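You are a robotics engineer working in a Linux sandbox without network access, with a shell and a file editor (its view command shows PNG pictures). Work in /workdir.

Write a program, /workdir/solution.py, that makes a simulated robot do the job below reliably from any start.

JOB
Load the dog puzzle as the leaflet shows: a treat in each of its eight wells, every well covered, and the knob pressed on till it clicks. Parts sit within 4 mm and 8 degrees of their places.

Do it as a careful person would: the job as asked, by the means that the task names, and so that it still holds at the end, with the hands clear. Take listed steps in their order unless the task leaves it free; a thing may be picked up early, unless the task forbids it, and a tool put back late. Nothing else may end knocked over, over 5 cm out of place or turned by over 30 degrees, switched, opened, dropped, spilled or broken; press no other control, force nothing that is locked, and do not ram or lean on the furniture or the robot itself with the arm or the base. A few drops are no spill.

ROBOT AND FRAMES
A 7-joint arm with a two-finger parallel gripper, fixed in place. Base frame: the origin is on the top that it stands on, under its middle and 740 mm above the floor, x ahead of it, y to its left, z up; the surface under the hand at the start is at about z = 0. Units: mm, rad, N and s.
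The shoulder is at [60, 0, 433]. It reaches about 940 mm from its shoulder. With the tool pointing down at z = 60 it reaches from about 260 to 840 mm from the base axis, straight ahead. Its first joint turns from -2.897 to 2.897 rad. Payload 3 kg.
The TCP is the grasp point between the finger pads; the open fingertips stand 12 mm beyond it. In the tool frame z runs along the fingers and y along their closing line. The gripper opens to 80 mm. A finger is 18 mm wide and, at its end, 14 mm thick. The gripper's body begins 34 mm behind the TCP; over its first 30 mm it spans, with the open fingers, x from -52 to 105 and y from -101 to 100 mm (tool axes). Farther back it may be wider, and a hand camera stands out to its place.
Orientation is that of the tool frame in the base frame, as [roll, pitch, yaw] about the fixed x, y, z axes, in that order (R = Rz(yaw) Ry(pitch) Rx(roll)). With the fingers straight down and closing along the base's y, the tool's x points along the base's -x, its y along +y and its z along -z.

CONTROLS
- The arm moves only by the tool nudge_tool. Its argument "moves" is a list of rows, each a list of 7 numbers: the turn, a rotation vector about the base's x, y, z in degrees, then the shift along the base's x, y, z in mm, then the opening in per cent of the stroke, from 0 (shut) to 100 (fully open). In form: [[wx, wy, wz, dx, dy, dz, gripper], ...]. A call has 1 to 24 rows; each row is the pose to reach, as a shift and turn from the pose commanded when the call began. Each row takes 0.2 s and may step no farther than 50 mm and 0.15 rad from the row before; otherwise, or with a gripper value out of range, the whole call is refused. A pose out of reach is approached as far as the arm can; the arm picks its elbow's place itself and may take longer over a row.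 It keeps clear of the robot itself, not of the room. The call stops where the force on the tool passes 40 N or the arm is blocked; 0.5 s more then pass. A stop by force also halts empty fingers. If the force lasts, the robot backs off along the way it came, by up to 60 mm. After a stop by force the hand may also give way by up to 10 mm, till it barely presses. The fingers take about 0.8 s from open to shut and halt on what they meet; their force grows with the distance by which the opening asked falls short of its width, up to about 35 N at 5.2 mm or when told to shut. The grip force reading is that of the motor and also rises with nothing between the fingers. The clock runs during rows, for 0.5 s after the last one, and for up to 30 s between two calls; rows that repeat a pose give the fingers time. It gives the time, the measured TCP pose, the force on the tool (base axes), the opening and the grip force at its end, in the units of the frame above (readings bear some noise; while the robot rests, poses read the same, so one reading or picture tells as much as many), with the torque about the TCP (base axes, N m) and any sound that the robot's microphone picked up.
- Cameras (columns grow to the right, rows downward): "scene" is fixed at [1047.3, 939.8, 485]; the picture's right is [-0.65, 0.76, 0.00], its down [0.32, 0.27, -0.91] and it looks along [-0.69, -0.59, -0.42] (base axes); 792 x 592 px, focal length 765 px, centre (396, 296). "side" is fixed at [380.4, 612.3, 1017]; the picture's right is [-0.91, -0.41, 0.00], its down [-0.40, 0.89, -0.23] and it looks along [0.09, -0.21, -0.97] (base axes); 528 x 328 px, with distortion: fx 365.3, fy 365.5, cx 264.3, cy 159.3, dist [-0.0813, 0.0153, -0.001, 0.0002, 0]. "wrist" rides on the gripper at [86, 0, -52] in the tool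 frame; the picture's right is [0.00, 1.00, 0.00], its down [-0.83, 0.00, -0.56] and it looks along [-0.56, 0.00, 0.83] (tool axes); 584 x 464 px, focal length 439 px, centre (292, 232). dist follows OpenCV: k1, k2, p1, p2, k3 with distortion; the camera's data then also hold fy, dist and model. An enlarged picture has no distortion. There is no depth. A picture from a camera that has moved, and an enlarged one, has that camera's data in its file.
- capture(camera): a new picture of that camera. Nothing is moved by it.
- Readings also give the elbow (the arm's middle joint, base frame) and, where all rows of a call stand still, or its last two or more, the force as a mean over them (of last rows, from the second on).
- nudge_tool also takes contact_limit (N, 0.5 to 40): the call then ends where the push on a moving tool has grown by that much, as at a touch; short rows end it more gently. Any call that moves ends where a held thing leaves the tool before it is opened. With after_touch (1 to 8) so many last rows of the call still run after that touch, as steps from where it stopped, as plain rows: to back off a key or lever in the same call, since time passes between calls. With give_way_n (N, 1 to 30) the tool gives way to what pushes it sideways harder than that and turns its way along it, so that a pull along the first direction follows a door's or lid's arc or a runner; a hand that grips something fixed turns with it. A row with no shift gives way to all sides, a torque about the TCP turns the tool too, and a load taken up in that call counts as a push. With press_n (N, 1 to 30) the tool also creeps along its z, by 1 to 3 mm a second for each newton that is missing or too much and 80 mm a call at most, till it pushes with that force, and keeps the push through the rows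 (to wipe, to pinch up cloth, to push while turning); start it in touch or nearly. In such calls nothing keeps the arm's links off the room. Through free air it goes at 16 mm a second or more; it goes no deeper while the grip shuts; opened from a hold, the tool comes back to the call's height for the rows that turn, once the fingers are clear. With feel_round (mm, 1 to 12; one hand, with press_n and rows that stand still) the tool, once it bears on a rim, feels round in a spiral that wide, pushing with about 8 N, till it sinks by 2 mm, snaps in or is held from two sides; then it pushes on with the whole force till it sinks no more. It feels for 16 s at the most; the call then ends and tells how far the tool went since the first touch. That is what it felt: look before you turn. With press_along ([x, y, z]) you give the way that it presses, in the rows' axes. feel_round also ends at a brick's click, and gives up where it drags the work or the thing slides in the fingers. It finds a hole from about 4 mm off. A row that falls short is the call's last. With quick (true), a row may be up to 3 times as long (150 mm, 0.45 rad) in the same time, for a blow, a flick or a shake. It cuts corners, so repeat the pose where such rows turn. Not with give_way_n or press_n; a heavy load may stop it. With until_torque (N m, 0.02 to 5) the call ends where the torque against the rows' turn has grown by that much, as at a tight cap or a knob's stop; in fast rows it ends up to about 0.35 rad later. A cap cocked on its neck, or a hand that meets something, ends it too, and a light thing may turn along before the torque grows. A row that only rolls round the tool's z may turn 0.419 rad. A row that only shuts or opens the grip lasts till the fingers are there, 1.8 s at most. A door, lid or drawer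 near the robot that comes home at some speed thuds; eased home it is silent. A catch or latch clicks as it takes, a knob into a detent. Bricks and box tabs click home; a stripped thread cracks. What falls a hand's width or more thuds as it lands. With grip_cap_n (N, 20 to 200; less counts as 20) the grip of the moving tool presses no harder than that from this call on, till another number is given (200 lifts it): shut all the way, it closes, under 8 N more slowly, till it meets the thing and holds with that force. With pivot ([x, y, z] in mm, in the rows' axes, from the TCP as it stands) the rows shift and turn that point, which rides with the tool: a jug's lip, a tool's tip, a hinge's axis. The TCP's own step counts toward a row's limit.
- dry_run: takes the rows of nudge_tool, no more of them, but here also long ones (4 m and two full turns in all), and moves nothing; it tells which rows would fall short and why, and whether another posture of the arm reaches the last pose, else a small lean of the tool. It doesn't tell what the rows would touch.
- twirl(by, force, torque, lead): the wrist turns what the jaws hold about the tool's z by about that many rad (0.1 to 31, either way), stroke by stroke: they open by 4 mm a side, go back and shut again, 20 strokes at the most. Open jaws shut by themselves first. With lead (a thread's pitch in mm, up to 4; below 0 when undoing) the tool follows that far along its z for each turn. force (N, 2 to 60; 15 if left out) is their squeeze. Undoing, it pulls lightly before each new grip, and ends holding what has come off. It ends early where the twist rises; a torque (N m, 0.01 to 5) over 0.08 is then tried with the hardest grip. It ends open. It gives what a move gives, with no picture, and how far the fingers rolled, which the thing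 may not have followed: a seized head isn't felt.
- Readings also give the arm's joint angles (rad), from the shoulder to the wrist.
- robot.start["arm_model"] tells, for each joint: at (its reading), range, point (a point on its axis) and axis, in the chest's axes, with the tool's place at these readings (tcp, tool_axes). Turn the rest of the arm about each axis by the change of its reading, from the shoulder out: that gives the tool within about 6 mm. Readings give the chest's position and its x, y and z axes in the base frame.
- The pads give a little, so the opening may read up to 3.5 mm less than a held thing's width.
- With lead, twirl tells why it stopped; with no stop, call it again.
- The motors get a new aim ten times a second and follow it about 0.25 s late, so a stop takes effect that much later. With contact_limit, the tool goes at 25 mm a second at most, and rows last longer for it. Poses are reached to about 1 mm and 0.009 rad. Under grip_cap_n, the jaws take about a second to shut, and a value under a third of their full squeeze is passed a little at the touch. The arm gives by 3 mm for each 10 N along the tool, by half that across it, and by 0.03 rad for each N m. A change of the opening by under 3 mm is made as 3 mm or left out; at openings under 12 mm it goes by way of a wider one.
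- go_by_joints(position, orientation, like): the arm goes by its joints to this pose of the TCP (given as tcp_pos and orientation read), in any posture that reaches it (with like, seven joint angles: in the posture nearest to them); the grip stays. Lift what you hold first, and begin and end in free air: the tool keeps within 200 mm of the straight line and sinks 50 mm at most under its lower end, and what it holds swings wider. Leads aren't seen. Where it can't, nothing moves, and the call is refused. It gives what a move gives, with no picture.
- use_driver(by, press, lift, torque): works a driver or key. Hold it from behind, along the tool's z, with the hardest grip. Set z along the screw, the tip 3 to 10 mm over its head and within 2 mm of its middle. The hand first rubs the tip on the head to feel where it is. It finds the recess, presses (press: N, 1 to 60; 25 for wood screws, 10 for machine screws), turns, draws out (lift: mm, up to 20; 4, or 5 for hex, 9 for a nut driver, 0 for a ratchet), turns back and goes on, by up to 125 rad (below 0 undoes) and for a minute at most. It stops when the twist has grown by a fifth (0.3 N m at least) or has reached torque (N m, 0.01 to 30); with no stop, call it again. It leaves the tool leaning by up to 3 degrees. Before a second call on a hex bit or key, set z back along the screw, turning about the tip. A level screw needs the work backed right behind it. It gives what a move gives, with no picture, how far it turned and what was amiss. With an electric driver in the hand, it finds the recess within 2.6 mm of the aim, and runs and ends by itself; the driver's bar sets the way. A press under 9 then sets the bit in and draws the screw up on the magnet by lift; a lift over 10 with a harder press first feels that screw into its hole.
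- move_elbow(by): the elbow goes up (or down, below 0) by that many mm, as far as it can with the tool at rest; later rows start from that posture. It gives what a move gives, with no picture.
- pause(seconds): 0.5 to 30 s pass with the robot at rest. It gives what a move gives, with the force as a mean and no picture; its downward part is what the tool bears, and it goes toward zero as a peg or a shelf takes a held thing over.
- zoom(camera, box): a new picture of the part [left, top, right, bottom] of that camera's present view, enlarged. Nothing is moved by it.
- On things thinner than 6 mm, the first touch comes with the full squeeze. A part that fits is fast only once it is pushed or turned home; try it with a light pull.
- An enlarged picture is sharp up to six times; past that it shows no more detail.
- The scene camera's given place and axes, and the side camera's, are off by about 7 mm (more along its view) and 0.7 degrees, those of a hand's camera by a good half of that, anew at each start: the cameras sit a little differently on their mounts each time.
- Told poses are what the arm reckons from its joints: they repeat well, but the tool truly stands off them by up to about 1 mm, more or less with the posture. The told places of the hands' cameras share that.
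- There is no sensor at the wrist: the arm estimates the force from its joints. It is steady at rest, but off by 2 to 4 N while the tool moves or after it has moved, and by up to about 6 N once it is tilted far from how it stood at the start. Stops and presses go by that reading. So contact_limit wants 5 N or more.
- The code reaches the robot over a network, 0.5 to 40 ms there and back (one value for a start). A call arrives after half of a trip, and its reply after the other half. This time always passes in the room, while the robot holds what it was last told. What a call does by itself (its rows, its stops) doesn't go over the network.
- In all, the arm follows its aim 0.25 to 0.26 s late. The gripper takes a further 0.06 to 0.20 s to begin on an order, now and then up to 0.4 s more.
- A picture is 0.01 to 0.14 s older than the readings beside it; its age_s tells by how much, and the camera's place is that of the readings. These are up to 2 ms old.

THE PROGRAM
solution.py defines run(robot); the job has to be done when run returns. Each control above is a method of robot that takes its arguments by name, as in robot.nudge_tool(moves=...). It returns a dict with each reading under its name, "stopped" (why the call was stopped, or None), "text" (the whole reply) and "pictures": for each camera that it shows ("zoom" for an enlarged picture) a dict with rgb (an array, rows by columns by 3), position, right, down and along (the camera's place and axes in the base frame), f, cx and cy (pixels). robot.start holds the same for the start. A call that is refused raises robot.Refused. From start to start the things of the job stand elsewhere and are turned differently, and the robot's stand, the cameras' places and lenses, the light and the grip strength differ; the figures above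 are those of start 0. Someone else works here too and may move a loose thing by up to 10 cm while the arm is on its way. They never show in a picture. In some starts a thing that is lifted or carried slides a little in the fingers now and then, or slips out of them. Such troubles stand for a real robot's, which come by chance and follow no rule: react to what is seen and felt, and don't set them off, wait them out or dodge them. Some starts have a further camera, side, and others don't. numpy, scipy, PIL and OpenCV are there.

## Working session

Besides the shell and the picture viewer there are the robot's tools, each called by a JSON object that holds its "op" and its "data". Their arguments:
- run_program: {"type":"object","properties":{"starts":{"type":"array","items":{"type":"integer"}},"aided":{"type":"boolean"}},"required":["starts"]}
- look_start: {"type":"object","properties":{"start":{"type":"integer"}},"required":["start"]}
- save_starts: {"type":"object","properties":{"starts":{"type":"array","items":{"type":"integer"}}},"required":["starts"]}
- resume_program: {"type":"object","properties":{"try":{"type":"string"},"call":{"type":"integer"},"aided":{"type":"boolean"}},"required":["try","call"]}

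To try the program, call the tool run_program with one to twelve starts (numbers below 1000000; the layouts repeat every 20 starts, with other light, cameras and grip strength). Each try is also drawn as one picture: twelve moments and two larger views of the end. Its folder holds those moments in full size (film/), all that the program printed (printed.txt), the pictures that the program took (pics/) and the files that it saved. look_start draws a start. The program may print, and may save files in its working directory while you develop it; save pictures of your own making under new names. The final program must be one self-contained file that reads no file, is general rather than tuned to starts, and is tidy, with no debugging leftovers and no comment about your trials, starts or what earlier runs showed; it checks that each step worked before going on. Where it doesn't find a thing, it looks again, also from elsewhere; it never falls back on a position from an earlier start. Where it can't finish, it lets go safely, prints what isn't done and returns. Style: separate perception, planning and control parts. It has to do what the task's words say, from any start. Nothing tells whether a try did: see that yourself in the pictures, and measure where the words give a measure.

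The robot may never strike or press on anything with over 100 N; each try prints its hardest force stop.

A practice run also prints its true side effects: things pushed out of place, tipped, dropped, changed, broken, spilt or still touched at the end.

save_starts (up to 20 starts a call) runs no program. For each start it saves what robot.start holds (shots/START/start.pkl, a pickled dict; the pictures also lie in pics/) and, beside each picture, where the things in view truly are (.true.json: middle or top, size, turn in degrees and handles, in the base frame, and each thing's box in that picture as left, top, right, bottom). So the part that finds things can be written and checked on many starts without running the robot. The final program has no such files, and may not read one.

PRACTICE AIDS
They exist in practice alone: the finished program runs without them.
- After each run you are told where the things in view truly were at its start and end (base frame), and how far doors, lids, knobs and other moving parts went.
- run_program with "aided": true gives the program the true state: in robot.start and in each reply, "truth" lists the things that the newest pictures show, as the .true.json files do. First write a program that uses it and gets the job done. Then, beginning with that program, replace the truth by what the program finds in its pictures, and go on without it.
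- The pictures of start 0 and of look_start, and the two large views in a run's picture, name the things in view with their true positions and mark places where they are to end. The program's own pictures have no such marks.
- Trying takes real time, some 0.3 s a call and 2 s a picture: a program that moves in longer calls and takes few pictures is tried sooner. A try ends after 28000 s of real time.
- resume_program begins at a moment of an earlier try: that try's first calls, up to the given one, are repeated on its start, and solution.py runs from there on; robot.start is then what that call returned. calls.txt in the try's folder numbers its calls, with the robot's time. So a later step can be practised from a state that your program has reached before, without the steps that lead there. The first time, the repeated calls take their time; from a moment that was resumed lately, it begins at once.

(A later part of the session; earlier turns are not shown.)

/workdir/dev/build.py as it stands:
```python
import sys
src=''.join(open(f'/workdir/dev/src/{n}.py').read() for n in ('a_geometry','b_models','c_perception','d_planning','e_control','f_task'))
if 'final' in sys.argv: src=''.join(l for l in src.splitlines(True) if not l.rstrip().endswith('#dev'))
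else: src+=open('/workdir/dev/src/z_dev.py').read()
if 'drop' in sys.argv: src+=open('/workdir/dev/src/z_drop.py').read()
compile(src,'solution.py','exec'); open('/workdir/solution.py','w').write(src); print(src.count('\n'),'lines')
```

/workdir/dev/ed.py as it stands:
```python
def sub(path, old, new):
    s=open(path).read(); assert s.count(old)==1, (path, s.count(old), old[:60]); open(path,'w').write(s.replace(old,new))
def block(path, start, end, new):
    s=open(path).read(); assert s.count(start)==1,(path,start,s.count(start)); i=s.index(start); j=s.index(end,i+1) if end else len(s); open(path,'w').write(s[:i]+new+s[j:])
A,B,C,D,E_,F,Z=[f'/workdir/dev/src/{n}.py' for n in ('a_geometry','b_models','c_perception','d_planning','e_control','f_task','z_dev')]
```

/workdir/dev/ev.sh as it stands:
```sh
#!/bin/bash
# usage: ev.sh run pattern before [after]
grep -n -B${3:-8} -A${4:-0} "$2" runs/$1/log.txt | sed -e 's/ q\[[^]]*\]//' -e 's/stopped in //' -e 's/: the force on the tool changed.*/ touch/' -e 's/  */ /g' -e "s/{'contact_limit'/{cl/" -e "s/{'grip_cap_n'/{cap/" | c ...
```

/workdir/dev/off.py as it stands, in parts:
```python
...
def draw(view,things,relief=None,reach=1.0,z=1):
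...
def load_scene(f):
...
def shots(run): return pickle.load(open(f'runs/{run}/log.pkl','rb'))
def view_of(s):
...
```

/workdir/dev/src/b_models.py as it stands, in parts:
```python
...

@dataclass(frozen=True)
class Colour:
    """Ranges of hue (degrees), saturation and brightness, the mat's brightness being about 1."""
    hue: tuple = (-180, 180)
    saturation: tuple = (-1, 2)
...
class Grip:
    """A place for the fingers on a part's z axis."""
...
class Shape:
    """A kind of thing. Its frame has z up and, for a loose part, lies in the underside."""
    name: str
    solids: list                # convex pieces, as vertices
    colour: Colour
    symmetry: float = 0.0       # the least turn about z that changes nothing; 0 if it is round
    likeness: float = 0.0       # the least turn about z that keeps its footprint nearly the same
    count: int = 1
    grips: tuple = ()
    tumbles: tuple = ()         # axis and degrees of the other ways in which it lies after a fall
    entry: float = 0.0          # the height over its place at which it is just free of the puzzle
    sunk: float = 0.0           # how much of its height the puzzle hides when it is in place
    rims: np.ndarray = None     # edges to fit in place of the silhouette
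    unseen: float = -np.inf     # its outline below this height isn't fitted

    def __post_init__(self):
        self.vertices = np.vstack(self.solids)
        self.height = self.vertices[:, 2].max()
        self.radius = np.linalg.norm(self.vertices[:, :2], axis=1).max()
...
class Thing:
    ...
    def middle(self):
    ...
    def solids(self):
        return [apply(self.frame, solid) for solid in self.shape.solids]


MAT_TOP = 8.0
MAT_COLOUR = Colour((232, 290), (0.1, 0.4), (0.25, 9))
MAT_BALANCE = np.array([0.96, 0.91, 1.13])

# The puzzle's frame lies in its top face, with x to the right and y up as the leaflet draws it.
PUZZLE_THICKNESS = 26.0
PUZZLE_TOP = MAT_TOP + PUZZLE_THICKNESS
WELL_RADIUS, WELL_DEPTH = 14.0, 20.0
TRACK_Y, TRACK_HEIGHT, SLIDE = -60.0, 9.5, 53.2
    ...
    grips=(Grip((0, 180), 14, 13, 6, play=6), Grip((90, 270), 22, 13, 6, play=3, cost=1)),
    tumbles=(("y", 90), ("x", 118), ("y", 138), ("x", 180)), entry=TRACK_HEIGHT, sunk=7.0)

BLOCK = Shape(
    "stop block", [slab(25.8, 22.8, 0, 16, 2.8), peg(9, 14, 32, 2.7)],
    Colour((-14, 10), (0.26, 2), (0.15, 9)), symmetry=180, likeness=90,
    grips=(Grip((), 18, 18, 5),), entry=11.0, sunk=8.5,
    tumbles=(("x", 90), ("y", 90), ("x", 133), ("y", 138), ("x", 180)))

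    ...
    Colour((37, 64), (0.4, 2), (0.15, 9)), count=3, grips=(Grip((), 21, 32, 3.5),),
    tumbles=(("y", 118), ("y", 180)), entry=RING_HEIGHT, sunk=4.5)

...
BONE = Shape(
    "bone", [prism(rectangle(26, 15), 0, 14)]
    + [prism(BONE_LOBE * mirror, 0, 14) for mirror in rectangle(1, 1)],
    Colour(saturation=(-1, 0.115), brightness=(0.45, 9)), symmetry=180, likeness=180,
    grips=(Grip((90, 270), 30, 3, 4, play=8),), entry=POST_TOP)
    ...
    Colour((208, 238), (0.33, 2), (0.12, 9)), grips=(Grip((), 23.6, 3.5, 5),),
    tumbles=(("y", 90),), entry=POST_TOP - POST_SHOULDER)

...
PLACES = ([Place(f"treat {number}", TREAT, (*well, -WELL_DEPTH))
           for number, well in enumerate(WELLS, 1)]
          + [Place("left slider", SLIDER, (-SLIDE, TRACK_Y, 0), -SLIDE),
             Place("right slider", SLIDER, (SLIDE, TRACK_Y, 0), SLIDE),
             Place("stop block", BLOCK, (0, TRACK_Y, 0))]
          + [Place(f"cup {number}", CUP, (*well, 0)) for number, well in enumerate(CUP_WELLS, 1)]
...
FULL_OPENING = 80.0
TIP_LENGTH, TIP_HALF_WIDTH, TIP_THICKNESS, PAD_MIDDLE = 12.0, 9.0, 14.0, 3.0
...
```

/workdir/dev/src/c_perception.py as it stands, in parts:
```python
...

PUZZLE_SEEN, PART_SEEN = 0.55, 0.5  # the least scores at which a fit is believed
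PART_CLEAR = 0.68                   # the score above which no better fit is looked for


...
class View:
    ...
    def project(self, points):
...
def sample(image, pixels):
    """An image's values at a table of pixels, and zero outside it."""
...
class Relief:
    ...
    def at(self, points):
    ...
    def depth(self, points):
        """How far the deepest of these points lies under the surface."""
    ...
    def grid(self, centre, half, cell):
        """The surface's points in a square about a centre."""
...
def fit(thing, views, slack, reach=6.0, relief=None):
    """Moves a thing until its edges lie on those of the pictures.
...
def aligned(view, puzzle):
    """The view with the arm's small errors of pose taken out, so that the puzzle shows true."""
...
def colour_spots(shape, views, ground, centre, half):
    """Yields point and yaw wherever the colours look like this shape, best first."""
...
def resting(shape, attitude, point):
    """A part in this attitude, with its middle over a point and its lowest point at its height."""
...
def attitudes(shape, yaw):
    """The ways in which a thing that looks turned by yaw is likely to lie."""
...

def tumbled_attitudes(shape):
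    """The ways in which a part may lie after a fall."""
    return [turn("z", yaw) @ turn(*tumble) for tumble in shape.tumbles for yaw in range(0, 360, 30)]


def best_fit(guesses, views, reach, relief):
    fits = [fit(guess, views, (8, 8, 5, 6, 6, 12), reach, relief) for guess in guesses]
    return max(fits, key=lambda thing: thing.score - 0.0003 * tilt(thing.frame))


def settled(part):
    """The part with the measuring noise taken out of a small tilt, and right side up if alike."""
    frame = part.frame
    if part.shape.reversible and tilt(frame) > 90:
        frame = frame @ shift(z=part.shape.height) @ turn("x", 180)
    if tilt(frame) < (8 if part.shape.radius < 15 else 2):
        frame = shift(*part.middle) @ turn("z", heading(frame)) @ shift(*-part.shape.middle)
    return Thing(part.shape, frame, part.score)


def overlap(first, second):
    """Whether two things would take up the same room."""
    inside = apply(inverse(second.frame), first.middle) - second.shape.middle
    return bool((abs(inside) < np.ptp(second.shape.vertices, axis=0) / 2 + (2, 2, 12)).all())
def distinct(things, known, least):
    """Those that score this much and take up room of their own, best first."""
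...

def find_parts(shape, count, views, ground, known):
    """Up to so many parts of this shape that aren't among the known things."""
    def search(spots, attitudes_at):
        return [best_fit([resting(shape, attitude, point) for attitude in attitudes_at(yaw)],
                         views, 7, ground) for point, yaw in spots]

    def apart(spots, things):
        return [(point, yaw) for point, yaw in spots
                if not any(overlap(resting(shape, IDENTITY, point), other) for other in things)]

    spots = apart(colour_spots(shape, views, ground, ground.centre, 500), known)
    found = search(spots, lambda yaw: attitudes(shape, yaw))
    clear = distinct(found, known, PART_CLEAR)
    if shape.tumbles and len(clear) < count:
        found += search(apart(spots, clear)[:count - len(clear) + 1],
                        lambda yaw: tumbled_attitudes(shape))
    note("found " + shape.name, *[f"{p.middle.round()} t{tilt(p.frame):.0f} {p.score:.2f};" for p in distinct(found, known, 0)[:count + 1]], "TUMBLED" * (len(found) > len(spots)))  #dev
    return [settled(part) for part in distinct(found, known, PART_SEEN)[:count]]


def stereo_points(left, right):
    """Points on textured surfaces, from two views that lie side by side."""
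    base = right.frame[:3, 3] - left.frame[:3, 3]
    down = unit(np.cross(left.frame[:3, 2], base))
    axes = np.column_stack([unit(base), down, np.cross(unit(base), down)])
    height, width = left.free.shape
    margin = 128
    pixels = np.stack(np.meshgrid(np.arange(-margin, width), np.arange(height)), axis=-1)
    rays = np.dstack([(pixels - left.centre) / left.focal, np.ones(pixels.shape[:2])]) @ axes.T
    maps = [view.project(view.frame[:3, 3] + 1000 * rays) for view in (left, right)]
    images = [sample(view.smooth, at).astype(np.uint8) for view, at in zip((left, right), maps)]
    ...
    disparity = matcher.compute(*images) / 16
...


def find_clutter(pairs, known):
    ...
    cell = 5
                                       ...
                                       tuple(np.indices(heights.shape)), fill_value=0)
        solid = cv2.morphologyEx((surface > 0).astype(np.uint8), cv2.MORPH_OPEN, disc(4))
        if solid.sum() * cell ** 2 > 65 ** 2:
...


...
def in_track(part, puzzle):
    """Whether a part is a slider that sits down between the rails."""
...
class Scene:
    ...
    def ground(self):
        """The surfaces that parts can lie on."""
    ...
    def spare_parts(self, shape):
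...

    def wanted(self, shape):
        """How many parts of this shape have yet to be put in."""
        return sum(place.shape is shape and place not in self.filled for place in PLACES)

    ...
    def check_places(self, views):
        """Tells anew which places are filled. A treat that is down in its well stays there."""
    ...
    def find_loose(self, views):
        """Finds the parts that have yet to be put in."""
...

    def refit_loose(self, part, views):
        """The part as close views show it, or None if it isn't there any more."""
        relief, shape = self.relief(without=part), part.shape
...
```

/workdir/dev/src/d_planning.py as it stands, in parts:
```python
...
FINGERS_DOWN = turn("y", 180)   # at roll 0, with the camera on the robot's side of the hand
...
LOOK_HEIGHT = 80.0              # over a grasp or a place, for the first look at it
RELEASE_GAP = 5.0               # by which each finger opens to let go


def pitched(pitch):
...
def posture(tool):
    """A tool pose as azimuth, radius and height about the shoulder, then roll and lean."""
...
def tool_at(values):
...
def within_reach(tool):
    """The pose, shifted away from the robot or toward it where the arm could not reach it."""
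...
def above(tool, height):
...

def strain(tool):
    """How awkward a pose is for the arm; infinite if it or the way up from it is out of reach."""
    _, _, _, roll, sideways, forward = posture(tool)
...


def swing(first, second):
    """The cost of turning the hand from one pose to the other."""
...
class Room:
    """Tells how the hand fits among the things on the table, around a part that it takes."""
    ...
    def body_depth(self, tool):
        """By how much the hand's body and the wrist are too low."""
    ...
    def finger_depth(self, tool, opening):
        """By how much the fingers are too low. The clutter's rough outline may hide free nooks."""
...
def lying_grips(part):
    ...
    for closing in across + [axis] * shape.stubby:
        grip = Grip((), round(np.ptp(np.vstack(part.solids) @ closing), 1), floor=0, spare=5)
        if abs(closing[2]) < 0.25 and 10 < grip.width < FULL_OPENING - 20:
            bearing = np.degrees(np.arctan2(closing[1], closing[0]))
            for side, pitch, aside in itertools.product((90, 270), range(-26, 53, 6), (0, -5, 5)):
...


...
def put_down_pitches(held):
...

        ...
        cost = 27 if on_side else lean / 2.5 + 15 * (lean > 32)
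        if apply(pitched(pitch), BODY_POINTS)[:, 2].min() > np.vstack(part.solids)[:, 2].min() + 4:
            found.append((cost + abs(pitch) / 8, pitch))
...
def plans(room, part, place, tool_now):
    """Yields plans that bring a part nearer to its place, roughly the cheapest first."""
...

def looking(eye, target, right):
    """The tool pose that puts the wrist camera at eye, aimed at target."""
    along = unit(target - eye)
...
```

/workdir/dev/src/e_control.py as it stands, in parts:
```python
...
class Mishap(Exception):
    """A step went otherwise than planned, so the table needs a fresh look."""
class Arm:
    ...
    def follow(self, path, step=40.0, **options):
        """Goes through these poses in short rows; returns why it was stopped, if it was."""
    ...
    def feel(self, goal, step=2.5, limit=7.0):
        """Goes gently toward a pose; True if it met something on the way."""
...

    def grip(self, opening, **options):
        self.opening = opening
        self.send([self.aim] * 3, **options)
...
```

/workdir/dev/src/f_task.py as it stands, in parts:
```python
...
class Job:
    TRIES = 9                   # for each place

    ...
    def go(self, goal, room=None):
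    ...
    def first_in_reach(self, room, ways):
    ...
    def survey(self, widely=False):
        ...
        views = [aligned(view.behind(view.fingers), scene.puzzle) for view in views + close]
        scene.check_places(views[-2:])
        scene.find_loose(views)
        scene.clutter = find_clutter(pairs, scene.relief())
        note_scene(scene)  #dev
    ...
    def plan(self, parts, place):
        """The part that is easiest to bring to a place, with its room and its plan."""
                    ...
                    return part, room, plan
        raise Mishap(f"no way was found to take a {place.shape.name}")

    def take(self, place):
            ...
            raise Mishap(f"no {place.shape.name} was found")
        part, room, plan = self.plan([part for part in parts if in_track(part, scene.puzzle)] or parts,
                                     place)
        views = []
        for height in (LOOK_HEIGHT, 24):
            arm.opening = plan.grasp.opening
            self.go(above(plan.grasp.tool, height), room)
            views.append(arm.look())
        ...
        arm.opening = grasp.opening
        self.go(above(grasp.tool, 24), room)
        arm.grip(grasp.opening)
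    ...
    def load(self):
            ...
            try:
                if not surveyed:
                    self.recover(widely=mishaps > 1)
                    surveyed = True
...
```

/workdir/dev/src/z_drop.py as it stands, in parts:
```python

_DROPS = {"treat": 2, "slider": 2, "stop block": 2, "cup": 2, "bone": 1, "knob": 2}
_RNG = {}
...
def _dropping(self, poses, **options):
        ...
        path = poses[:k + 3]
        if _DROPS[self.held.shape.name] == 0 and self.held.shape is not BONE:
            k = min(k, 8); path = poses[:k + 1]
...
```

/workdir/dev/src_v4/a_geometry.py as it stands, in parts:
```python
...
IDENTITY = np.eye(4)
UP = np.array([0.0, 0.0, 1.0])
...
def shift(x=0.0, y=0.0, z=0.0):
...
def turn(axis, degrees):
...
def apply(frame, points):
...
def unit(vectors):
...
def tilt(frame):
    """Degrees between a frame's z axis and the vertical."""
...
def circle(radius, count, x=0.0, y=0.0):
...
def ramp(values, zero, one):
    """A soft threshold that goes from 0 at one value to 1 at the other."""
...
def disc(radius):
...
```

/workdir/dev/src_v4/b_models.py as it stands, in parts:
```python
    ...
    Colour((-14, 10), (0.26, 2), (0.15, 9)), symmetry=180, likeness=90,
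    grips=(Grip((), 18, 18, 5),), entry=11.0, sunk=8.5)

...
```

```bash
cd /workdir && python3 - <<'EOF'
import glob,pickle,cv2,numpy as np
k=cv2.getStructuringElement(cv2.MORPH_ELLIPSE,(5,5)); out=[]
for f in sorted(glob.glob('runs/01[78]*/scene*.pkl')+glob.glob('runs/02[1238]*/scene*.pkl')):
    h=pickle.load(open(f,'rb'))['clutter'][1].astype(np.float32)
    d=h-cv2.morphologyEx(h,cv2.MORPH_OPEN,k)
    out.append((d.max(),(d>60).sum(),f[5:-4]))
print(len(out),np.percentile([o[0] for o in out],[10,50,75,90,100]))
print([(int(a),int(b),c) for a,b,c in sorted(out)[::-1][:24]])
ims=[]
for a,b,c in sorted(out)[::-1][:16:2]:
    h=pickle.load(open(f'runs/{c}.pkl','rb'))['clutter'][1].astype(np.float32); d=h-cv2.morphologyEx(h,cv2.MORPH_OPEN,k)
    im=cv2.applyColorMap((np.clip(h/260,0,1)*255).astype(np.uint8),cv2.COLORMAP_TURBO); im[d>60]=255; ims.append(im[::-1])
cv2.imwrite('dev/img/a.png',np.vstack([np.hstack(ims[:4]),np.hstack(ims[4:])]))
EOF
```

```text
172 [175.94286194 236.07078552 264.2022171  265.2989502  308.01202393]
[(308, 31, '023_start65/scene9'), (303, 38, '018_start55/scene2'), (294, 11, '018_start55/scene7'), (268, 70, '028_start46/scene3'), (267, 4, '028_start61/scene3'), (267, 2, '028_start61/scene9'), (266, 1, '028_start61/scene5'), (266, 2, '018_start56/scene6'), (266, 2, '018_start56/scene8'), (266, 6, '028_start61/scene6'), (266, 2, '028_start61/scene8'), (266, 2, '018_start56/scene7'), (265, 1, '023_start65/scene8'), (265, 1, '023_start61/scene12'), (265, 3, '018_start53/scene8'), (265, 2, '023_start61/scene9'), (265, 6, '028_start50/scene8'), (265, 3, '028_start61/scene7'), (265, 3, '023_start65/scene10'), (265, 3, '028_start65/scene10'), (265, 4, '018_start56/scene9'), (265, 2, '018_start56/scene3'), (265, 2, '023_start60/scene3'), (265, 3, '017_start47/scene4')]
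```

View /workdir/dev/img/a.png

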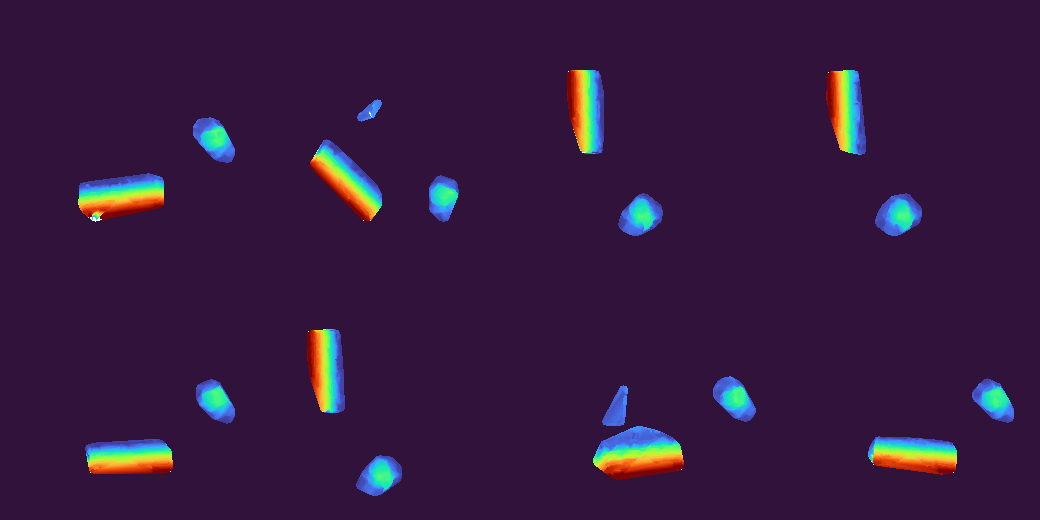

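```bash
cd /workdir && python3 - <<'EOF'
exec(open('/workdir/dev/ed.py').read())
sub(B,'''    tumbles: tuple = ()         # axis and degrees of the other ways in which it lies after a fall
''','')
sub(B,'''    tumbles=(("y", 90), ("x", 118), ("y", 138), ("x", 180)), entry''','    entry')
sub(B,''', sunk=8.5,
    tumbles=(("x", 90), ("y", 90), ("x", 133), ("y", 138), ("x", 180)))''',', sunk=8.5)')
sub(B,'''    tumbles=(("y", 118), ("y", 180)), entry''','    entry')
sub(B,'''    tumbles=(("y", 90),), entry''','    entry')
block(C,'PUZZLE_SEEN, PART_SEEN = ','''

@dataclass
class Camera''','''PUZZLE_SEEN, PART_SEEN = 0.55, 0.5  # the least scores at which a fit is believed
PART_FOUND, PART_CLEAR = 0.62, 0.72  # the same in a search, and the score that ends a search
''')
block(C,'def tumbled_attitudes','def settled','''def tumbled_attitudes(shape):
    """Attitudes spread over the ways in which a part may lie or lean after a fall."""
    leans = np.arange(22.5, 91 if shape.stubby or shape.reversible else 181, 22.5)
    return [turn("z", yaw) @ turn(axis, lean) for axis in ("xy" if shape.symmetry else "y")
            for lean in leans for yaw in range(0, 360, 30)]


def ranked_fits(guesses, views, ground):
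    """Fits of loose parts, best first. One that would float over the ground loses in score."""
    fits = [fit(guess, views, (8, 8, 5, 6, 6, 12), 7, ground) for guess in guesses]
    for thing in fits:
        thing.score -= 0.15 * ramp(-ground.depth(np.vstack(thing.solids)), 10, 15)
    return sorted(fits, key=lambda thing: 0.0003 * tilt(thing.frame) - thing.score)


def tumbled_fit(shape, point, views, ground):
    """The best fit of a part in any attitude. All are tried on a few views, the best on all."""
    showing = [view for view in views if sample(view.free, view.project(point[None, None])).any()]
    guesses = [resting(shape, attitude, point) for attitude in tumbled_attitudes(shape)]
    return ranked_fits(ranked_fits(guesses, showing[::2] or views, ground)[:8], views, ground)[0]


''')
block(C,'def find_parts(','def stereo_points','''def find_parts(shape, count, views, ground, known):
    """Up to so many parts of this shape that aren't among the known things.

    Where too few show clearly in the usual attitudes, the others are looked for in any attitude.
    """
    def is_taken(point, things):
        return any(overlap(resting(shape, IDENTITY, point), other) for other in things)

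    spots = [(point, yaw) for point, yaw in colour_spots(shape, views, ground, ground.centre, 500)
             if not is_taken(point, known)]
    found = [ranked_fits([resting(shape, attitude, point) for attitude in attitudes(shape, yaw)],
                         views, ground)[0] for point, yaw in spots]
    for point, _ in spots:
        clear = distinct(found, known, PART_CLEAR)
        if len(clear) < count and not is_taken(point, clear):
            found.append(tumbled_fit(shape, point, views, ground))
    note("found " + shape.name, *[f"{p.middle.round()} t{tilt(p.frame):.0f} {p.score:.2f};" for p in distinct(found, known, 0)[:count + 1]], "TUMBLED" * (len(found) - len(spots)))  #dev
    return [settled(part) for part in distinct(found, known, PART_FOUND)[:count]]


''')
sub(C,'''        solid = cv2.morphologyEx((surface > 0)''','''        broad = cv2.morphologyEx(surface, cv2.MORPH_OPEN, disc(2))
        surface = np.where(surface > broad + 60, broad, surface)    # thin spikes are false matches
        solid = cv2.morphologyEx((surface > 0)''')
sub(F,'''                if not surveyed:
''','''                if not surveyed or tries[place] % 4 == 0:
''')
EOF
cat > dev/t_tum.py <<'EOF'
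exec(open('dev/off.py').read())
import re
from multiprocessing import Pool
def work(a):
    global note
    run,n=a; out=[]
    def note(*a): out.append(' '.join(map(str,a))) if a[0].startswith('found') and a[-1] else None
    S=shots(run); L=open(f'runs/{run}/log.txt').read().splitlines()
    end=[i for i,l in enumerate(L) if l.startswith('filled')][n-1]; start=max([0]+[i for i,l in enumerate(L[:end]) if 'MISHAP' in l or 'put down' in l])
    v=[int(re.findall(r'view (\d+)',l)[0]) for l in L[start:end] if ' view ' in l]; v=v[-18:] if len(v)>=18 else v[-10:]
    sc=load_scene(f'runs/{run}/scene{n}.pkl'); views=[aligned(view_of(S[k]),sc.puzzle) for k in v]
    t=time.time(); sc.find_loose(views); return run,n,round(time.time()-t),out
with Pool(2) as P:
    for r in P.map(work,[(a.split(':')[0],int(a.split(':')[1])) for a in sys.argv[1:]],1): print(*r)
EOF
python3 dev/t_tum.py 023_start65:7 028_start61:4 028_start61:5 028_start65:6 028_start50:5 028_start50:7
```

```text
023_start65 7 6 []
028_start61 4 22 ['found slider [508. 428.  23.] t138 0.88; [508. 360.  22.] t5 0.87; [407. 112.   9.] t17 0.49; TUMBLED']
028_start61 5 49 ['found stop block [546. 456.  24.] t0 0.65; TUMBLED', 'found slider [473. 357.  34.] t46 0.92; [505. 440.  23.] t179 0.90; [251.  12.  21.] t8 0.45; TUMBLEDTUMBLED']
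028_start65 6 61 ['found slider [489. 210.  57.] t3 0.88; [724. 422.  16.] t118 0.66; [790. 259.   7.] t23 0.55; TUMBLEDTUMBLEDTUMBLEDTUMBLEDTUMBLEDTUMBLEDTUMBLED']
028_start50 5 14 ['found slider [561. 425.  34.] t47 0.93; [558. 164.  19.] t18 0.83; [841. 361.   6.] t6 0.50; TUMBLED']
028_start50 7 31 ['found slider [560. 421.  35.] t62 0.90; [542. 140.  14.] t138 0.88; [840. 361.   6.] t6 0.45; TUMBLEDTUMBLED']
```

```bash
cd /workdir && python3 - <<'EOF'
exec(open('/workdir/dev/ed.py').read())
Zd='/workdir/dev/src/z_drop.py'
sub(Zd,'{"treat": 2, "slider": 2, "stop block": 2, "cup": 2, "bone": 1, "knob": 2}','{"treat": 0, "slider": 0, "stop block": 2, "cup": 1, "bone": 2, "knob": 1}')
sub(Zd,'if _DROPS[self.held.shape.name] == 0 and self.held.shape is not BONE:','if _DROPS[self.held.shape.name] == 0 and self.held.shape is BLOCK:')
sub(F,'TRIES = 9  ','TRIES = 12 ')
EOF
python3 dev/build.py drop
```

```text
1991 lines
```

{"op": "run_program", "data": {"starts": [61,46,50,63], "aided": true}}

```text
start 61: the program ran to its end; ended at 1636 s after 1083 calls; force stops 0; side effects: none; picture: runs/029_start61/film.png
truly, at the start (base frame, mm): dog puzzle base middle [355.0, 490.0, 34.0], turned 90.0 degrees; meaty dog treat middle [227.0, 301.0, 16.0], turned 144.0 degrees; meaty dog treat middle [335.0, 193.0, 8.0], turned 176.0 degrees; meaty dog treat middle [221.0, 359.0, 16.0], turned -37.0 degrees; meaty dog treat middle [384.0, 195.0, 8.0], turned 76.0 degrees; meaty dog treat middle [461.0, 197.0, 8.0], turned -68.0 degrees; meaty dog treat middle [519.0, 272.0, 16.0], turned -135.0 degrees; meaty dog treat middle [248.0, 254.0, 16.0], turned 38.0 degrees; meaty dog treat middle [464.0, 283.0, 16.0], turned -58.0 degrees; sliding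 cover middle [518.0, 204.0, 18.0], turned 72.0 degrees; sliding cover middle [508.0, 360.0, 22.0], turned 90.0 degrees; stop block middle [547.0, 455.0, 24.0], turned -128.0 degrees; hiding cup middle [246.0, 705.0, 30.0], turned 110.0 degrees; hiding cup middle [350.0, 700.0, 30.0], turned 90.0 degrees; hiding cup middle [441.0, 701.0, 30.0], turned -141.0 degrees; swivel bone middle [515.0, 650.0, 15.0], turned 90.0 degrees
truly, at the end (base frame, mm): dog puzzle base middle [355.0, 490.0, 34.0], turned 90.0 degrees; meaty dog treat middle [315.0, 463.0, 22.0], turned 150.0 degrees; meaty dog treat middle [347.0, 557.0, 22.0], turned -176.0 degrees; meaty dog treat middle [315.0, 389.0, 22.0], turned -90.0 degrees; meaty dog treat middle [289.0, 587.0, 22.0], turned 119.0 degrees; meaty dog treat middle [289.0, 527.0, 22.0], turned -32.0 degrees; meaty dog treat middle [415.0, 543.0, 22.0], turned -107.0 degrees; meaty dog treat middle [415.0, 490.0, 22.0], turned 44.0 degrees; meaty dog treat middle [415.0, 437.0, 22.0], turned -44.0 degrees; sliding cover middle [416.0, 543.0, 48.0], turned 90.0 degrees; sliding cover middle [416.0, 437.0, 48.0], turned 90.0 degrees; stop block middle [416.0, 491.0, 50.0], turned -90.0 degrees; hiding cup middle [289.0, 527.0, 56.0], turned 98.0 degrees; hiding cup middle [345.0, 557.0, 57.0], turned 23.0 degrees; hiding cup middle [289.0, 588.0, 56.0], turned -131.0 degrees; swivel bone middle [354.0, 524.0, 61.0], turned 54.0 degrees
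Looking again: the stop block slipped out.
Looking again: the cup slipped out.
Looking again: a part did not stay where it was put.
Looking again: the bone slipped out.
Looking again: the fingers met something.
Looking again: the fingers met something.
Looking again: the fingers met something.
Looking again: the fingers met something.
Looking again: the fingers met something.
Looking again: the fingers met something.
Looking again: no way was found to take a bone.
Looking again: no way was found to take a bone.
Looking again: no way was found to take a bone.
Looking again: no way was found to take a bone.
Looking again: no way was found to take a bone.
Stopping: the bone failed too often.
Not done: bone, knob

start 46: the program ran to its end; ended at 2147 s after 1293 calls; force stops 0; side effects: none; picture: runs/029_start46/film.png
truly, at the start (base frame, mm): dog puzzle base middle [458.0, 166.0, 33.0], turned 93.0 degrees; meaty dog treat middle [692.0, 109.0, 16.0], turned 55.0 degrees; meaty dog treat middle [708.0, 388.0, 16.0], turned 19.0 degrees; meaty dog treat middle [746.0, 221.0, 8.0], turned -161.0 degrees; meaty dog treat middle [699.0, 156.0, 16.0], turned -138.0 degrees; meaty dog treat middle [689.0, 38.0, 8.0], turned 152.0 degrees; meaty dog treat middle [653.0, 382.0, 16.0], turned 148.0 degrees; meaty dog treat middle [793.0, 276.0, 8.0], turned -125.0 degrees; meaty dog treat middle [692.0, 196.0, 16.0], turned 179.0 degrees; sliding cover middle [798.0, 376.0, 14.0], turned 160.0 degrees; sliding cover middle [612.0, 127.0, 22.0], turned 80.0 degrees; stop block middle [479.0, 365.0, 24.0], turned -143.0 degrees; hiding cup middle [268.0, 135.0, 30.0], turned -40.0 degrees; hiding cup middle [270.0, 209.0, 30.0], turned -9.0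 degrees; hiding cup middle [250.0, 280.0, 30.0], turned -180.0 degrees; swivel bone middle [286.0, 377.0, 15.0], turned -5.0 degrees
truly, at the end (base frame, mm): dog puzzle base middle [458.0, 166.0, 33.0], turned 93.0 degrees; meaty dog treat middle [515.0, 221.0, 22.0], turned 73.0 degrees; meaty dog treat middle [423.0, 63.0, 20.0], turned -5.0 degrees; meaty dog treat middle [419.0, 137.0, 21.0], turned -103.0 degrees; meaty dog treat middle [388.0, 259.0, 22.0], turned -111.0 degrees; meaty dog treat middle [520.0, 116.0, 20.0], turned 167.0 degrees; meaty dog treat middle [518.0, 169.0, 21.0], turned 137.0 degrees; meaty dog treat middle [447.0, 232.0, 22.0], turned -74.0 degrees; meaty dog treat middle [390.0, 199.0, 21.0], turned -168.0 degrees; sliding cover middle [515.0, 222.0, 47.0], turned 93.0 degrees; sliding cover middle [521.0, 116.0, 46.0], turned 93.0 degrees; stop block middle [519.0, 169.0, 49.0], turned -87.0 degrees; hiding cup middle [446.0, 232.0, 56.0], turned -45.0 degrees; hiding cup middle [389.0, 260.0, 56.0], turned -21.0 degrees; hiding cup middle [390.0, 195.0, 58.0], turned 153.0 degrees; swivel bone middle [362.0, 248.0, 60.0], turned -37.0 degrees
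Looking again: the stop block slipped out.
Looking again: the stop block slipped out.
Looking again: the stop block slipped out.
Looking again: the cup slipped out.
Looking again: a part did not stay where it was put.
Looking again: a part did not stay where it was put.
Looking again: the bone slipped out.
Looking again: no cup was found.
Looking again: no cup was found.
Looking again: no cup was found.
Looking again: no cup was found.
Looking again: no cup was found.
Looking again: no cup was found.
Looking again: no cup was found.
Looking again: no cup was found.
Looking again: no cup was found.
Looking again: no cup was found.
Looking again: no cup was found.
Looking again: no cup was found.
Stopping: the cup 2 failed too often.
Not done: cup 2, bone, knob

start 50: the program ran to its end; ended at 1446 s after 963 calls; force stops 0; side effects: none; picture: runs/029_start50/film.png
truly, at the start (base frame, mm): dog puzzle base middle [460.0, 305.0, 34.0], turned -180.0 degrees; meaty dog treat middle [690.0, 303.0, 16.0], turned -9.0 degrees; meaty dog treat middle [724.0, 216.0, 16.0], turned -16.0 degrees; meaty dog treat middle [792.0, 388.0, 8.0], turned 5.0 degrees; meaty dog treat middle [714.0, 160.0, 8.0], turned 165.0 degrees; meaty dog treat middle [782.0, 161.0, 8.0], turned -21.0 degrees; meaty dog treat middle [650.0, 320.0, 16.0], turned 157.0 degrees; meaty dog treat middle [643.0, 266.0, 16.0], turned -107.0 degrees; meaty dog treat middle [627.0, 189.0, 16.0], turned -75.0 degrees; sliding cover middle [609.0, 453.0, 22.0], turned 110.0 degrees; sliding cover middle [559.0, 164.0, 20.0], turned 178.0 degrees; stop block middle [500.0, 462.0, 24.0], turned -180.0 degrees; hiding cup middle [232.0, 226.0, 30.0], turned 69.0 degrees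; hiding cup middle [250.0, 300.0, 30.0], turned -180.0 degrees; hiding cup middle [283.0, 397.0, 30.0], turned 8.0 degrees; swivel bone middle [233.0, 476.0, 15.0], turned 2.0 degrees
truly, at the end (base frame, mm): dog puzzle base middle [460.0, 305.0, 34.0], turned -180.0 degrees; meaty dog treat middle [513.0, 363.0, 22.0], turned 3.0 degrees; meaty dog treat middle [561.0, 265.0, 22.0], turned -13.0 degrees; meaty dog treat middle [394.0, 297.0, 22.0], turned 19.0 degrees; meaty dog treat middle [408.0, 364.0, 22.0], turned -167.0 degrees; meaty dog treat middle [487.0, 265.0, 22.0], turned 7.0 degrees; meaty dog treat middle [424.0, 239.0, 22.0], turned 157.0 degrees; meaty dog treat middle [363.0, 239.0, 22.0], turned -94.0 degrees; meaty dog treat middle [460.0, 364.0, 22.0], turned -46.0 degrees; sliding cover middle [513.0, 364.0, 48.0], turned -180.0 degrees; sliding cover middle [408.0, 365.0, 48.0], turned -179.0 degrees; stop block middle [460.0, 365.0, 50.0], turned -180.0 degrees; hiding cup middle [362.0, 240.0, 56.0], turned 55.0 degrees; hiding cup middle [393.0, 297.0, 56.0], turned 165.0 degrees; hiding cup middle [424.0, 240.0, 56.0], turned -17.0 degrees; swivel bone middle [407.0, 416.0, 33.0], turned 0.0 degrees
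Looking again: the stop block slipped out.
Looking again: the cup slipped out.
Looking again: the bone slipped out.
Looking again: no way was found to take a bone.
Looking again: no way was found to take a bone.
Looking again: no way was found to take a bone.
Looking again: no way was found to take a bone.
Looking again: no way was found to take a bone.
Looking again: no way was found to take a bone.
Looking again: no way was found to take a bone.
Looking again: no way was found to take a bone.
Looking again: no way was found to take a bone.
Looking again: no way was found to take a bone.
Looking again: no way was found to take a bone.
Stopping: the bone failed too often.
Not done: bone, knob

start 63: the program ran to its end; ended at 1581 s after 1092 calls; force stops 0; side effects: none; picture: runs/029_start63/film.png
truly, at the start (base frame, mm): dog puzzle base middle [460.0, 205.0, 34.0], turned -180.0 degrees; meaty dog treat middle [788.0, 377.0, 8.0], turned -174.0 degrees; meaty dog treat middle [689.0, 277.0, 16.0], turned 19.0 degrees; meaty dog treat middle [579.0, 389.0, 16.0], turned -65.0 degrees; meaty dog treat middle [804.0, 106.0, 8.0], turned 101.0 degrees; meaty dog treat middle [742.0, 251.0, 8.0], turned 88.0 degrees; meaty dog treat middle [632.0, 143.0, 16.0], turned 108.0 degrees; meaty dog treat middle [623.0, 277.0, 16.0], turned -90.0 degrees; meaty dog treat middle [687.0, 137.0, 16.0], turned 22.0 degrees; sliding cover middle [675.0, 358.0, 22.0], turned -180.0 degrees; sliding cover middle [674.0, 53.0, 19.0], turned -81.0 degrees; stop block middle [499.0, 385.0, 24.0], turned 59.0 degrees; hiding cup middle [250.0, 120.0, 30.0], turned -180.0 degrees; hiding cup middle [250.0, 200.0, 30.0], turned -180.0 degrees; hiding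 cup middle [259.0, 269.0, 30.0], turned -121.0 degrees; swivel bone middle [300.0, 365.0, 15.0], turned -180.0 degrees
truly, at the end (base frame, mm): dog puzzle base middle [460.0, 205.0, 34.0], turned -180.0 degrees; meaty dog treat middle [363.0, 139.0, 22.0], turned -134.0 degrees; meaty dog treat middle [487.0, 165.0, 22.0], turned 13.0 degrees; meaty dog treat middle [561.0, 165.0, 22.0], turned 114.0 degrees; meaty dog treat middle [393.0, 197.0, 22.0], turned 8.0 degrees; meaty dog treat middle [512.0, 264.0, 22.0], turned 33.0 degrees; sliding cover middle [513.0, 265.0, 48.0], turned 180.0 degrees; sliding cover middle [407.0, 265.0, 48.0], turned 0.0 degrees; stop block middle [461.0, 264.0, 50.0], turned 0.0 degrees; hiding cup middle [394.0, 198.0, 56.0], turned -179.0 degrees; hiding cup middle [424.0, 139.0, 56.0], turned 172.0 degrees; hiding cup middle [362.0, 139.0, 56.0], turned -151.0 degrees; swivel bone middle [357.0, 337.0, 15.0], turned -178.0 degrees; post knob middle [386.0, 396.0, 16.0], turned 72.0 degrees; prep board middle [460.0, 240.0, 4.0], turned -180.0 degrees; dog puzzle leaflet middle [381.0, -116.0, 133.0], turned -175.0 degrees
Looking again: the stop block slipped out.
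Looking again: the stop block slipped out.
Looking again: the cup slipped out.
Looking again: the bone slipped out.
Looking again: the bone has moved.
Looking again: the bone slipped out.
Looking again: no way was found to take a bone.
Looking again: no way was found to take a bone.
Looking again: no way was found to take a bone.
Looking again: no way was found to take a bone.
Looking again: no way was found to take a bone.
Looking again: no way was found to take a bone.
Looking again: no way was found to take a bone.
Looking again: no way was found to take a bone.
Looking again: no way was found to take a bone.
Stopping: the bone failed too often.
Not done: bone, knob
```

```bash
cd /workdir && for s in 61 46 50 63; do echo == $s; grep -n "DROP bone\|found bone\|^plan bone\|TRUTH\|^part bone" runs/029_start$s/log.txt | sed -n '/DROP bone/,$p' | sed "s/'foot_top_z': \[[^]]*\]//g; s/  */ /g" | cut -c1-170 | head -5; done; W=150 dev/ev.sh 029_start61 "fingers met" 2 | head -8; python3 - <<'EOF'
exec(open('dev/off.py').read())
import re
ims=[]
for s in (61,46,50,63):
    run=f'029_start{s}'; S=shots(run); n=len(glob.glob(f'runs/{run}/scene*.pkl')); sc=load_scene(f'runs/{run}/scene{n}.pkl')
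    im=draw(view_of(S[-1]),sc.spare_parts(BONE)); ims.append(cv2.resize(im,None,fx=.85,fy=.85,interpolation=cv2.INTER_AREA))
cv2.imwrite('dev/img/a.png',np.vstack([np.hstack(ims[:2]),np.hstack(ims[2:])]))
EOF
```

```text
== 61
715:DROP bone [352. 473. 107.] 
750:found bone [354. 521. 61.] t37 0.91; [105. 384. 5.] t11 0.25; TUMBLED
753:TRUTH {'centre': [355.0, 521.0, 60.0], 'yaw': 56.0, 'tilt': 143, }
754:plan bone [354. 521. 61.] cost 27.8/33.1 [ 60. 605. 74. 22. 30. 13.] [ 60. 501. 52. 48. -15. 13.] 40
757:part bone [354.2 520.8 60.9] h56.3 t36.6 sc 0.85 d[ 0.5 0. -0. ] r[-0.6 -0.4 0. ] [0.35] [0.85]
== 46
1019:DROP bone [402. 204. 106.] 
1056:found bone [363. 248. 60.] t28 0.41; [597. -8. 30.] t73 0.29; TUMBLEDTUMBLEDTUMBLEDTUMBLEDTUMBLEDTUMBLEDTUMBLED
1059:TRUTH {'centre': [362.0, 248.0, 60.0], 'yaw': -37.0, 'tilt': 56, }
1119:found bone [363. 247. 62.] t54 0.83; [582. 426. 9.] t19 0.20; TUMBLED
1181:found bone [363. 247. 64.] t52 0.59; [658. -54. 61.] t87 0.43; TUMBLEDTUMBLEDTUMBLEDTUMBLEDTUMBLEDTUMBLEDTUMBLED
== 50
651:DROP bone [447. 355. 100.] 
688:found bone [407. 417. 34.] t48 0.95; [52. 18. 9.] t3 0.30; TUMBLED
691:TRUTH {'centre': [407.0, 416.0, 33.0], 'yaw': 0.0, 'tilt': 48, }
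743:found bone [406. 416. 34.] t48 0.95; [456. 89. 7.] t16 0.19; TUMBLED
799:found bone [406. 416. 34.] t48 0.95; [456. 90. 7.] t16 0.19; TUMBLED
== 63
770:DROP bone [396. 310. 96.] 
807:found bone [363. 350. 15.] t1 0.83; [375. -37. 7.] t25 0.29; 
810:TRUTH {'centre': [363.0, 350.0, 15.0], 'yaw': 166.0, 'tilt': 0, }
811:plan bone [363. 350. 15.] cost 5.2/6.1 [ 49. 463. 23. 117. 0. 0.] [ 20. 492. 49. 160. -0. -0.] 40
814:part bone [362.2 349.5 15.2] h166.3 t0.2 sc 0.76 d[-0.9 -0. -0.2] r[ 0. 0.2 -0.1] [0.76] [0.76]
767- mv t732 [360.8 525.3 97.7] e[-0.3 -0. -0.1] 0.2 F[-2.7, 0.4, -0.2] w39.6/0.1 
768- mv t734 [360.8 525.4 73.6] e[ 1.1 -0.1 11.4] 0.2 F[-1.5, 0.6, -1.4] w39.6/0.2 {cl: 8} STOP row 6 touch
769:MISHAP the fingers met something
--
836- mv t828 [360.7 525.6 97.5] e[ 0.5 -0.3 -0. ] 0.1 F[0.7, 0.9, -1.7] w39.6/0.1 
837- mv t829 [360.6 525.7 73.5] e[ 0.6 -0.2 11.6] 0.1 F[-0.9, 0.9, 0.0] w39.8/0.0 {cl: 8} STOP row 6 touch
838:MISHAP the fingers met something
--
```

View /workdir/dev/img/a.png

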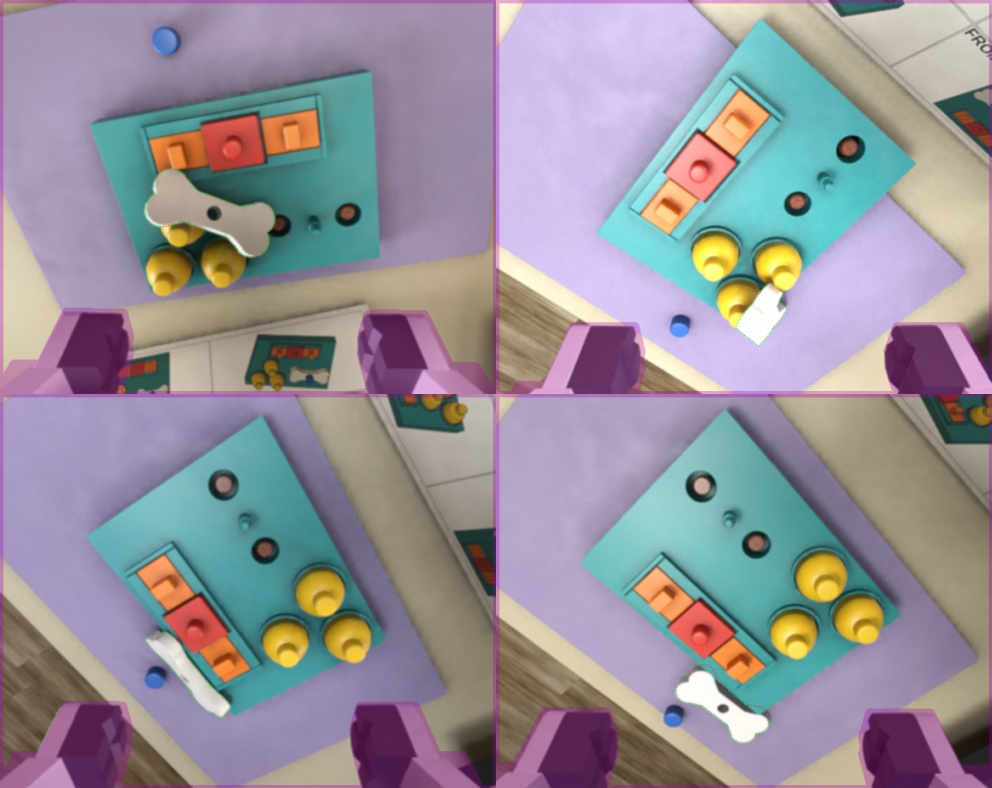

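```bash
cd /workdir && python3 - <<'EOF'
exec(open('/workdir/dev/ed.py').read())
# planning
sub(D,'''RELEASE_GAP = 5.0               # by which each finger opens to let go
''','''RELEASE_GAP = 5.0               # by which each finger opens to let go
DRAG = 40.0                     # how far a hemmed-in part is dragged
''')
sub(D,'''def strain(tool):
''','''def before(tool, height):
    """The pose above a grasp from which the open fingers pass down on either side of the part."""
    closing = tool[:3, 1]
    return within_reach(shift(*height * unit(UP - closing[2] * closing)) @ tool)


def strain(tool):
''')
sub(D,'''        grip = Grip((), round(np.ptp(np.vstack(part.solids) @ closing), 1), floor=0, spare=5)
        if abs(closing[2]) < 0.25 and 10 < grip.width < FULL_OPENING - 20:
''','''        if abs(closing[2]) < 0.25 and 10 < np.ptp(np.vstack(part.solids) @ closing) < 60:
            grip = Grip((), round(np.ptp(part.solids[0] @ closing), 1), floor=0, spare=5)
''')
sub(D,'''def looking(eye, target, right):
''','''def way_into_open(room, part):
    """The level shift that brings a part farthest from the things that stand higher than it lies."""
    cell = 4
    points = room.wide.grid(part.middle, 160, cell)
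    footprint = np.argwhere(room.part.at(points) > 0)
    clear = np.minimum(cell * ndimage.distance_transform_edt(points[..., 2] < part.foot + 4), 50)

    def openness(way):
        return sum(clear[tuple(np.rint(footprint + share * way[::-1] / cell).astype(int).T)].mean()
                   for share in (0.5, 1))

    return np.append(max(circle(DRAG, 16), key=openness), 0)


def ways_to_drag(room, part, way, tool_now):
    """The costs and tool poses that set the shut fingertips on a part, with room to drag it."""
    points, found = room.part.grid(part.middle, 70, 4), []
    inner = points[ndimage.binary_erosion(points[..., 2] > 0)]
    for point, roll in itertools.product(inner, range(0, 360, 30)):
        tool = shift(*point[:2], part.foot + 10 + TIP_LENGTH) @ turn("z", roll) @ FINGERS_DOWN
        ends = tool, shift(*way) @ tool
        cost = max(map(strain, ends)) + np.hypot(*(point - part.middle)[:2]) / 5
        if np.isfinite(cost) and all(max(room.finger_depth(end, 0), room.body_depth(end)) <= 0
                                     for end in ends):
            found.append((cost + swing(tool_now, tool), tool))
    return sorted(found, key=lambda option: option[0])


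def looking(eye, target, right):
''')
sub(B,'''        return [apply(self.frame, solid) for solid in self.shape.solids]
''','''        return [apply(self.frame, solid) for solid in self.shape.solids]

    @property
    def vertices(self):
        return apply(self.frame, self.shape.vertices)

    @property
    def foot(self):
        """The height of its lowest point."""
        return self.vertices[:, 2].min()
''')
for path in (C,D):
    s=open(path).read()
    s=s.replace('np.vstack(part.solids)[:, 2].min()','part.foot').replace('np.vstack(part.solids)','part.vertices').replace('np.vstack(thing.solids)','thing.vertices')
    open(path,'w').write(s)
# perception
sub(C,'''    def wanted(self, shape):
''','''    def on_puzzle(self, parts):
        """Those that lie on the puzzle or lean on it."""
        ground = self.ground()
        return [part for part in parts
                if (np.minimum(ground.at(part.vertices), part.vertices[:, 2]) > PUZZLE_TOP - 3).any()]

    def wanted(self, shape):
''')
sub(C,'''    def refit_loose(self, part, views):
''','''    def take_stock(self, views, close_views):
        """Finds all parts anew. One that was in its place may be hidden under a fallen part."""
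        earlier = self.filled
        self.check_places(close_views)
        self.find_loose(views)
        if self.on_puzzle(self.loose):
            self.filled |= {place for place in earlier if not self.spare_parts(place.shape)}

    def refit_loose(self, part, views):
''')
# task
sub(F,'''        scene.check_places(views[-2:])
        scene.find_loose(views)
''','''        scene.take_stock(views, views[-2:])
''')
sub(F,'''        raise Mishap(f"no way was found to take a {place.shape.name}")
''','''        self.drag_out(parts[0])
        raise Mishap(f"there was no room to take the {place.shape.name}")

    def drag_out(self, part):
        """Drags a part that the fingers can't get round into the open, under the shut fingertips."""
        arm, room = self.arm, Room(self.scene, part)
        way = way_into_open(room, part)
        tool = self.first_in_reach(room, ways_to_drag(room, part, way, arm.aim))
        note("drag", part.middle.round(), way.round(), None if tool is None else tool[:3, 3].round())  #dev
        if tool is None or in_track(part, self.scene.puzzle):
            return
        self.go(above(tool, np.ptp(part.vertices[:, 2]) + 10), room)
        arm.grip(0)
        if arm.feel(shift(z=-3) @ tool, step=4):
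            arm.wipe(way)
''')
sub(F,'''        part, room, plan = self.plan([part for part in parts if in_track(part, scene.puzzle)] or parts,
                                     place)
''','''        part, room, plan = self.plan(scene.on_puzzle(parts) or parts, place)
''')
sub(F,'self.go(above(plan.grasp.tool, height), room)','self.go(before(plan.grasp.tool, height), room)')
sub(F,'self.go(above(grasp.tool, 24), room)','self.go(before(grasp.tool, 24), room)')
sub(E_,'''    def grip(self, opening, **options):
''','''    def wipe(self, way):
        """Shifts the tool while it presses lightly on what it touches."""
        self.follow([shift(*way) @ self.aim], 4, press_n=8)
        self.aim = self.tool

    def grip(self, opening, **options):
''')
EOF
cat > dev/t_a.py <<'EOF'
exec(open('dev/off.py').read())
for s,n in ((46,None),(50,None),(63,None),(61,None)):
    run=f'029_start{s}'; fs=sorted(glob.glob(f'runs/{run}/scene*.pkl'),key=lambda f:int(f.split('scene')[1][:-4]))
    sc=[x for x in map(load_scene,fs) if x.spare_parts(BONE)][-1]; part=sc.spare_parts(BONE)[0]; room=Room(sc,part); t=time.time()
    now=tool_at((30,450,300,45,0,0))
    way=way_into_open(room,part); w=ways_to_drag(room,part,way,now); p=next(plans(room,part,PLACES[14],now),None)
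    print(s,part.middle,round(tilt(part.frame)),len(sc.on_puzzle(sc.loose)),way,len(w),w and w[0][1][:3,3],round(time.time()-t,1),p and (round(p.cost),p.staged,posture(p.grasp.tool)))
EOF
python3 dev/t_a.py
```

```text
46 [362.6 248.   60.9] 56 1 [-40.   0.   0.] 130 [336.6 250.   31.2] 3.4 None
50 [406.3 416.4  34.1] 48 1 [-15.3  37.    0. ] 231 [400.3 418.4  31.4] 4.8 None
63 [357.1 336.6  15.6] 0 0 [-37.   15.3   0. ] 1327 [359.1 334.6  30.6] 6.2 None
61 [353.3 524.   61.4] 39 1 [ -0. -40.   0.] 694 [355.3 518.   56.5] 5.6 None
```

```bash
cd /workdir && sed -i 's/^_DROPS = .*/_DROPS = {"treat": 0, "slider": 0, "stop block": 0, "cup": 0, "bone": 2, "knob": 1}/' dev/src/z_drop.py && python3 dev/build.py drop
```

```text
2066 lines
```

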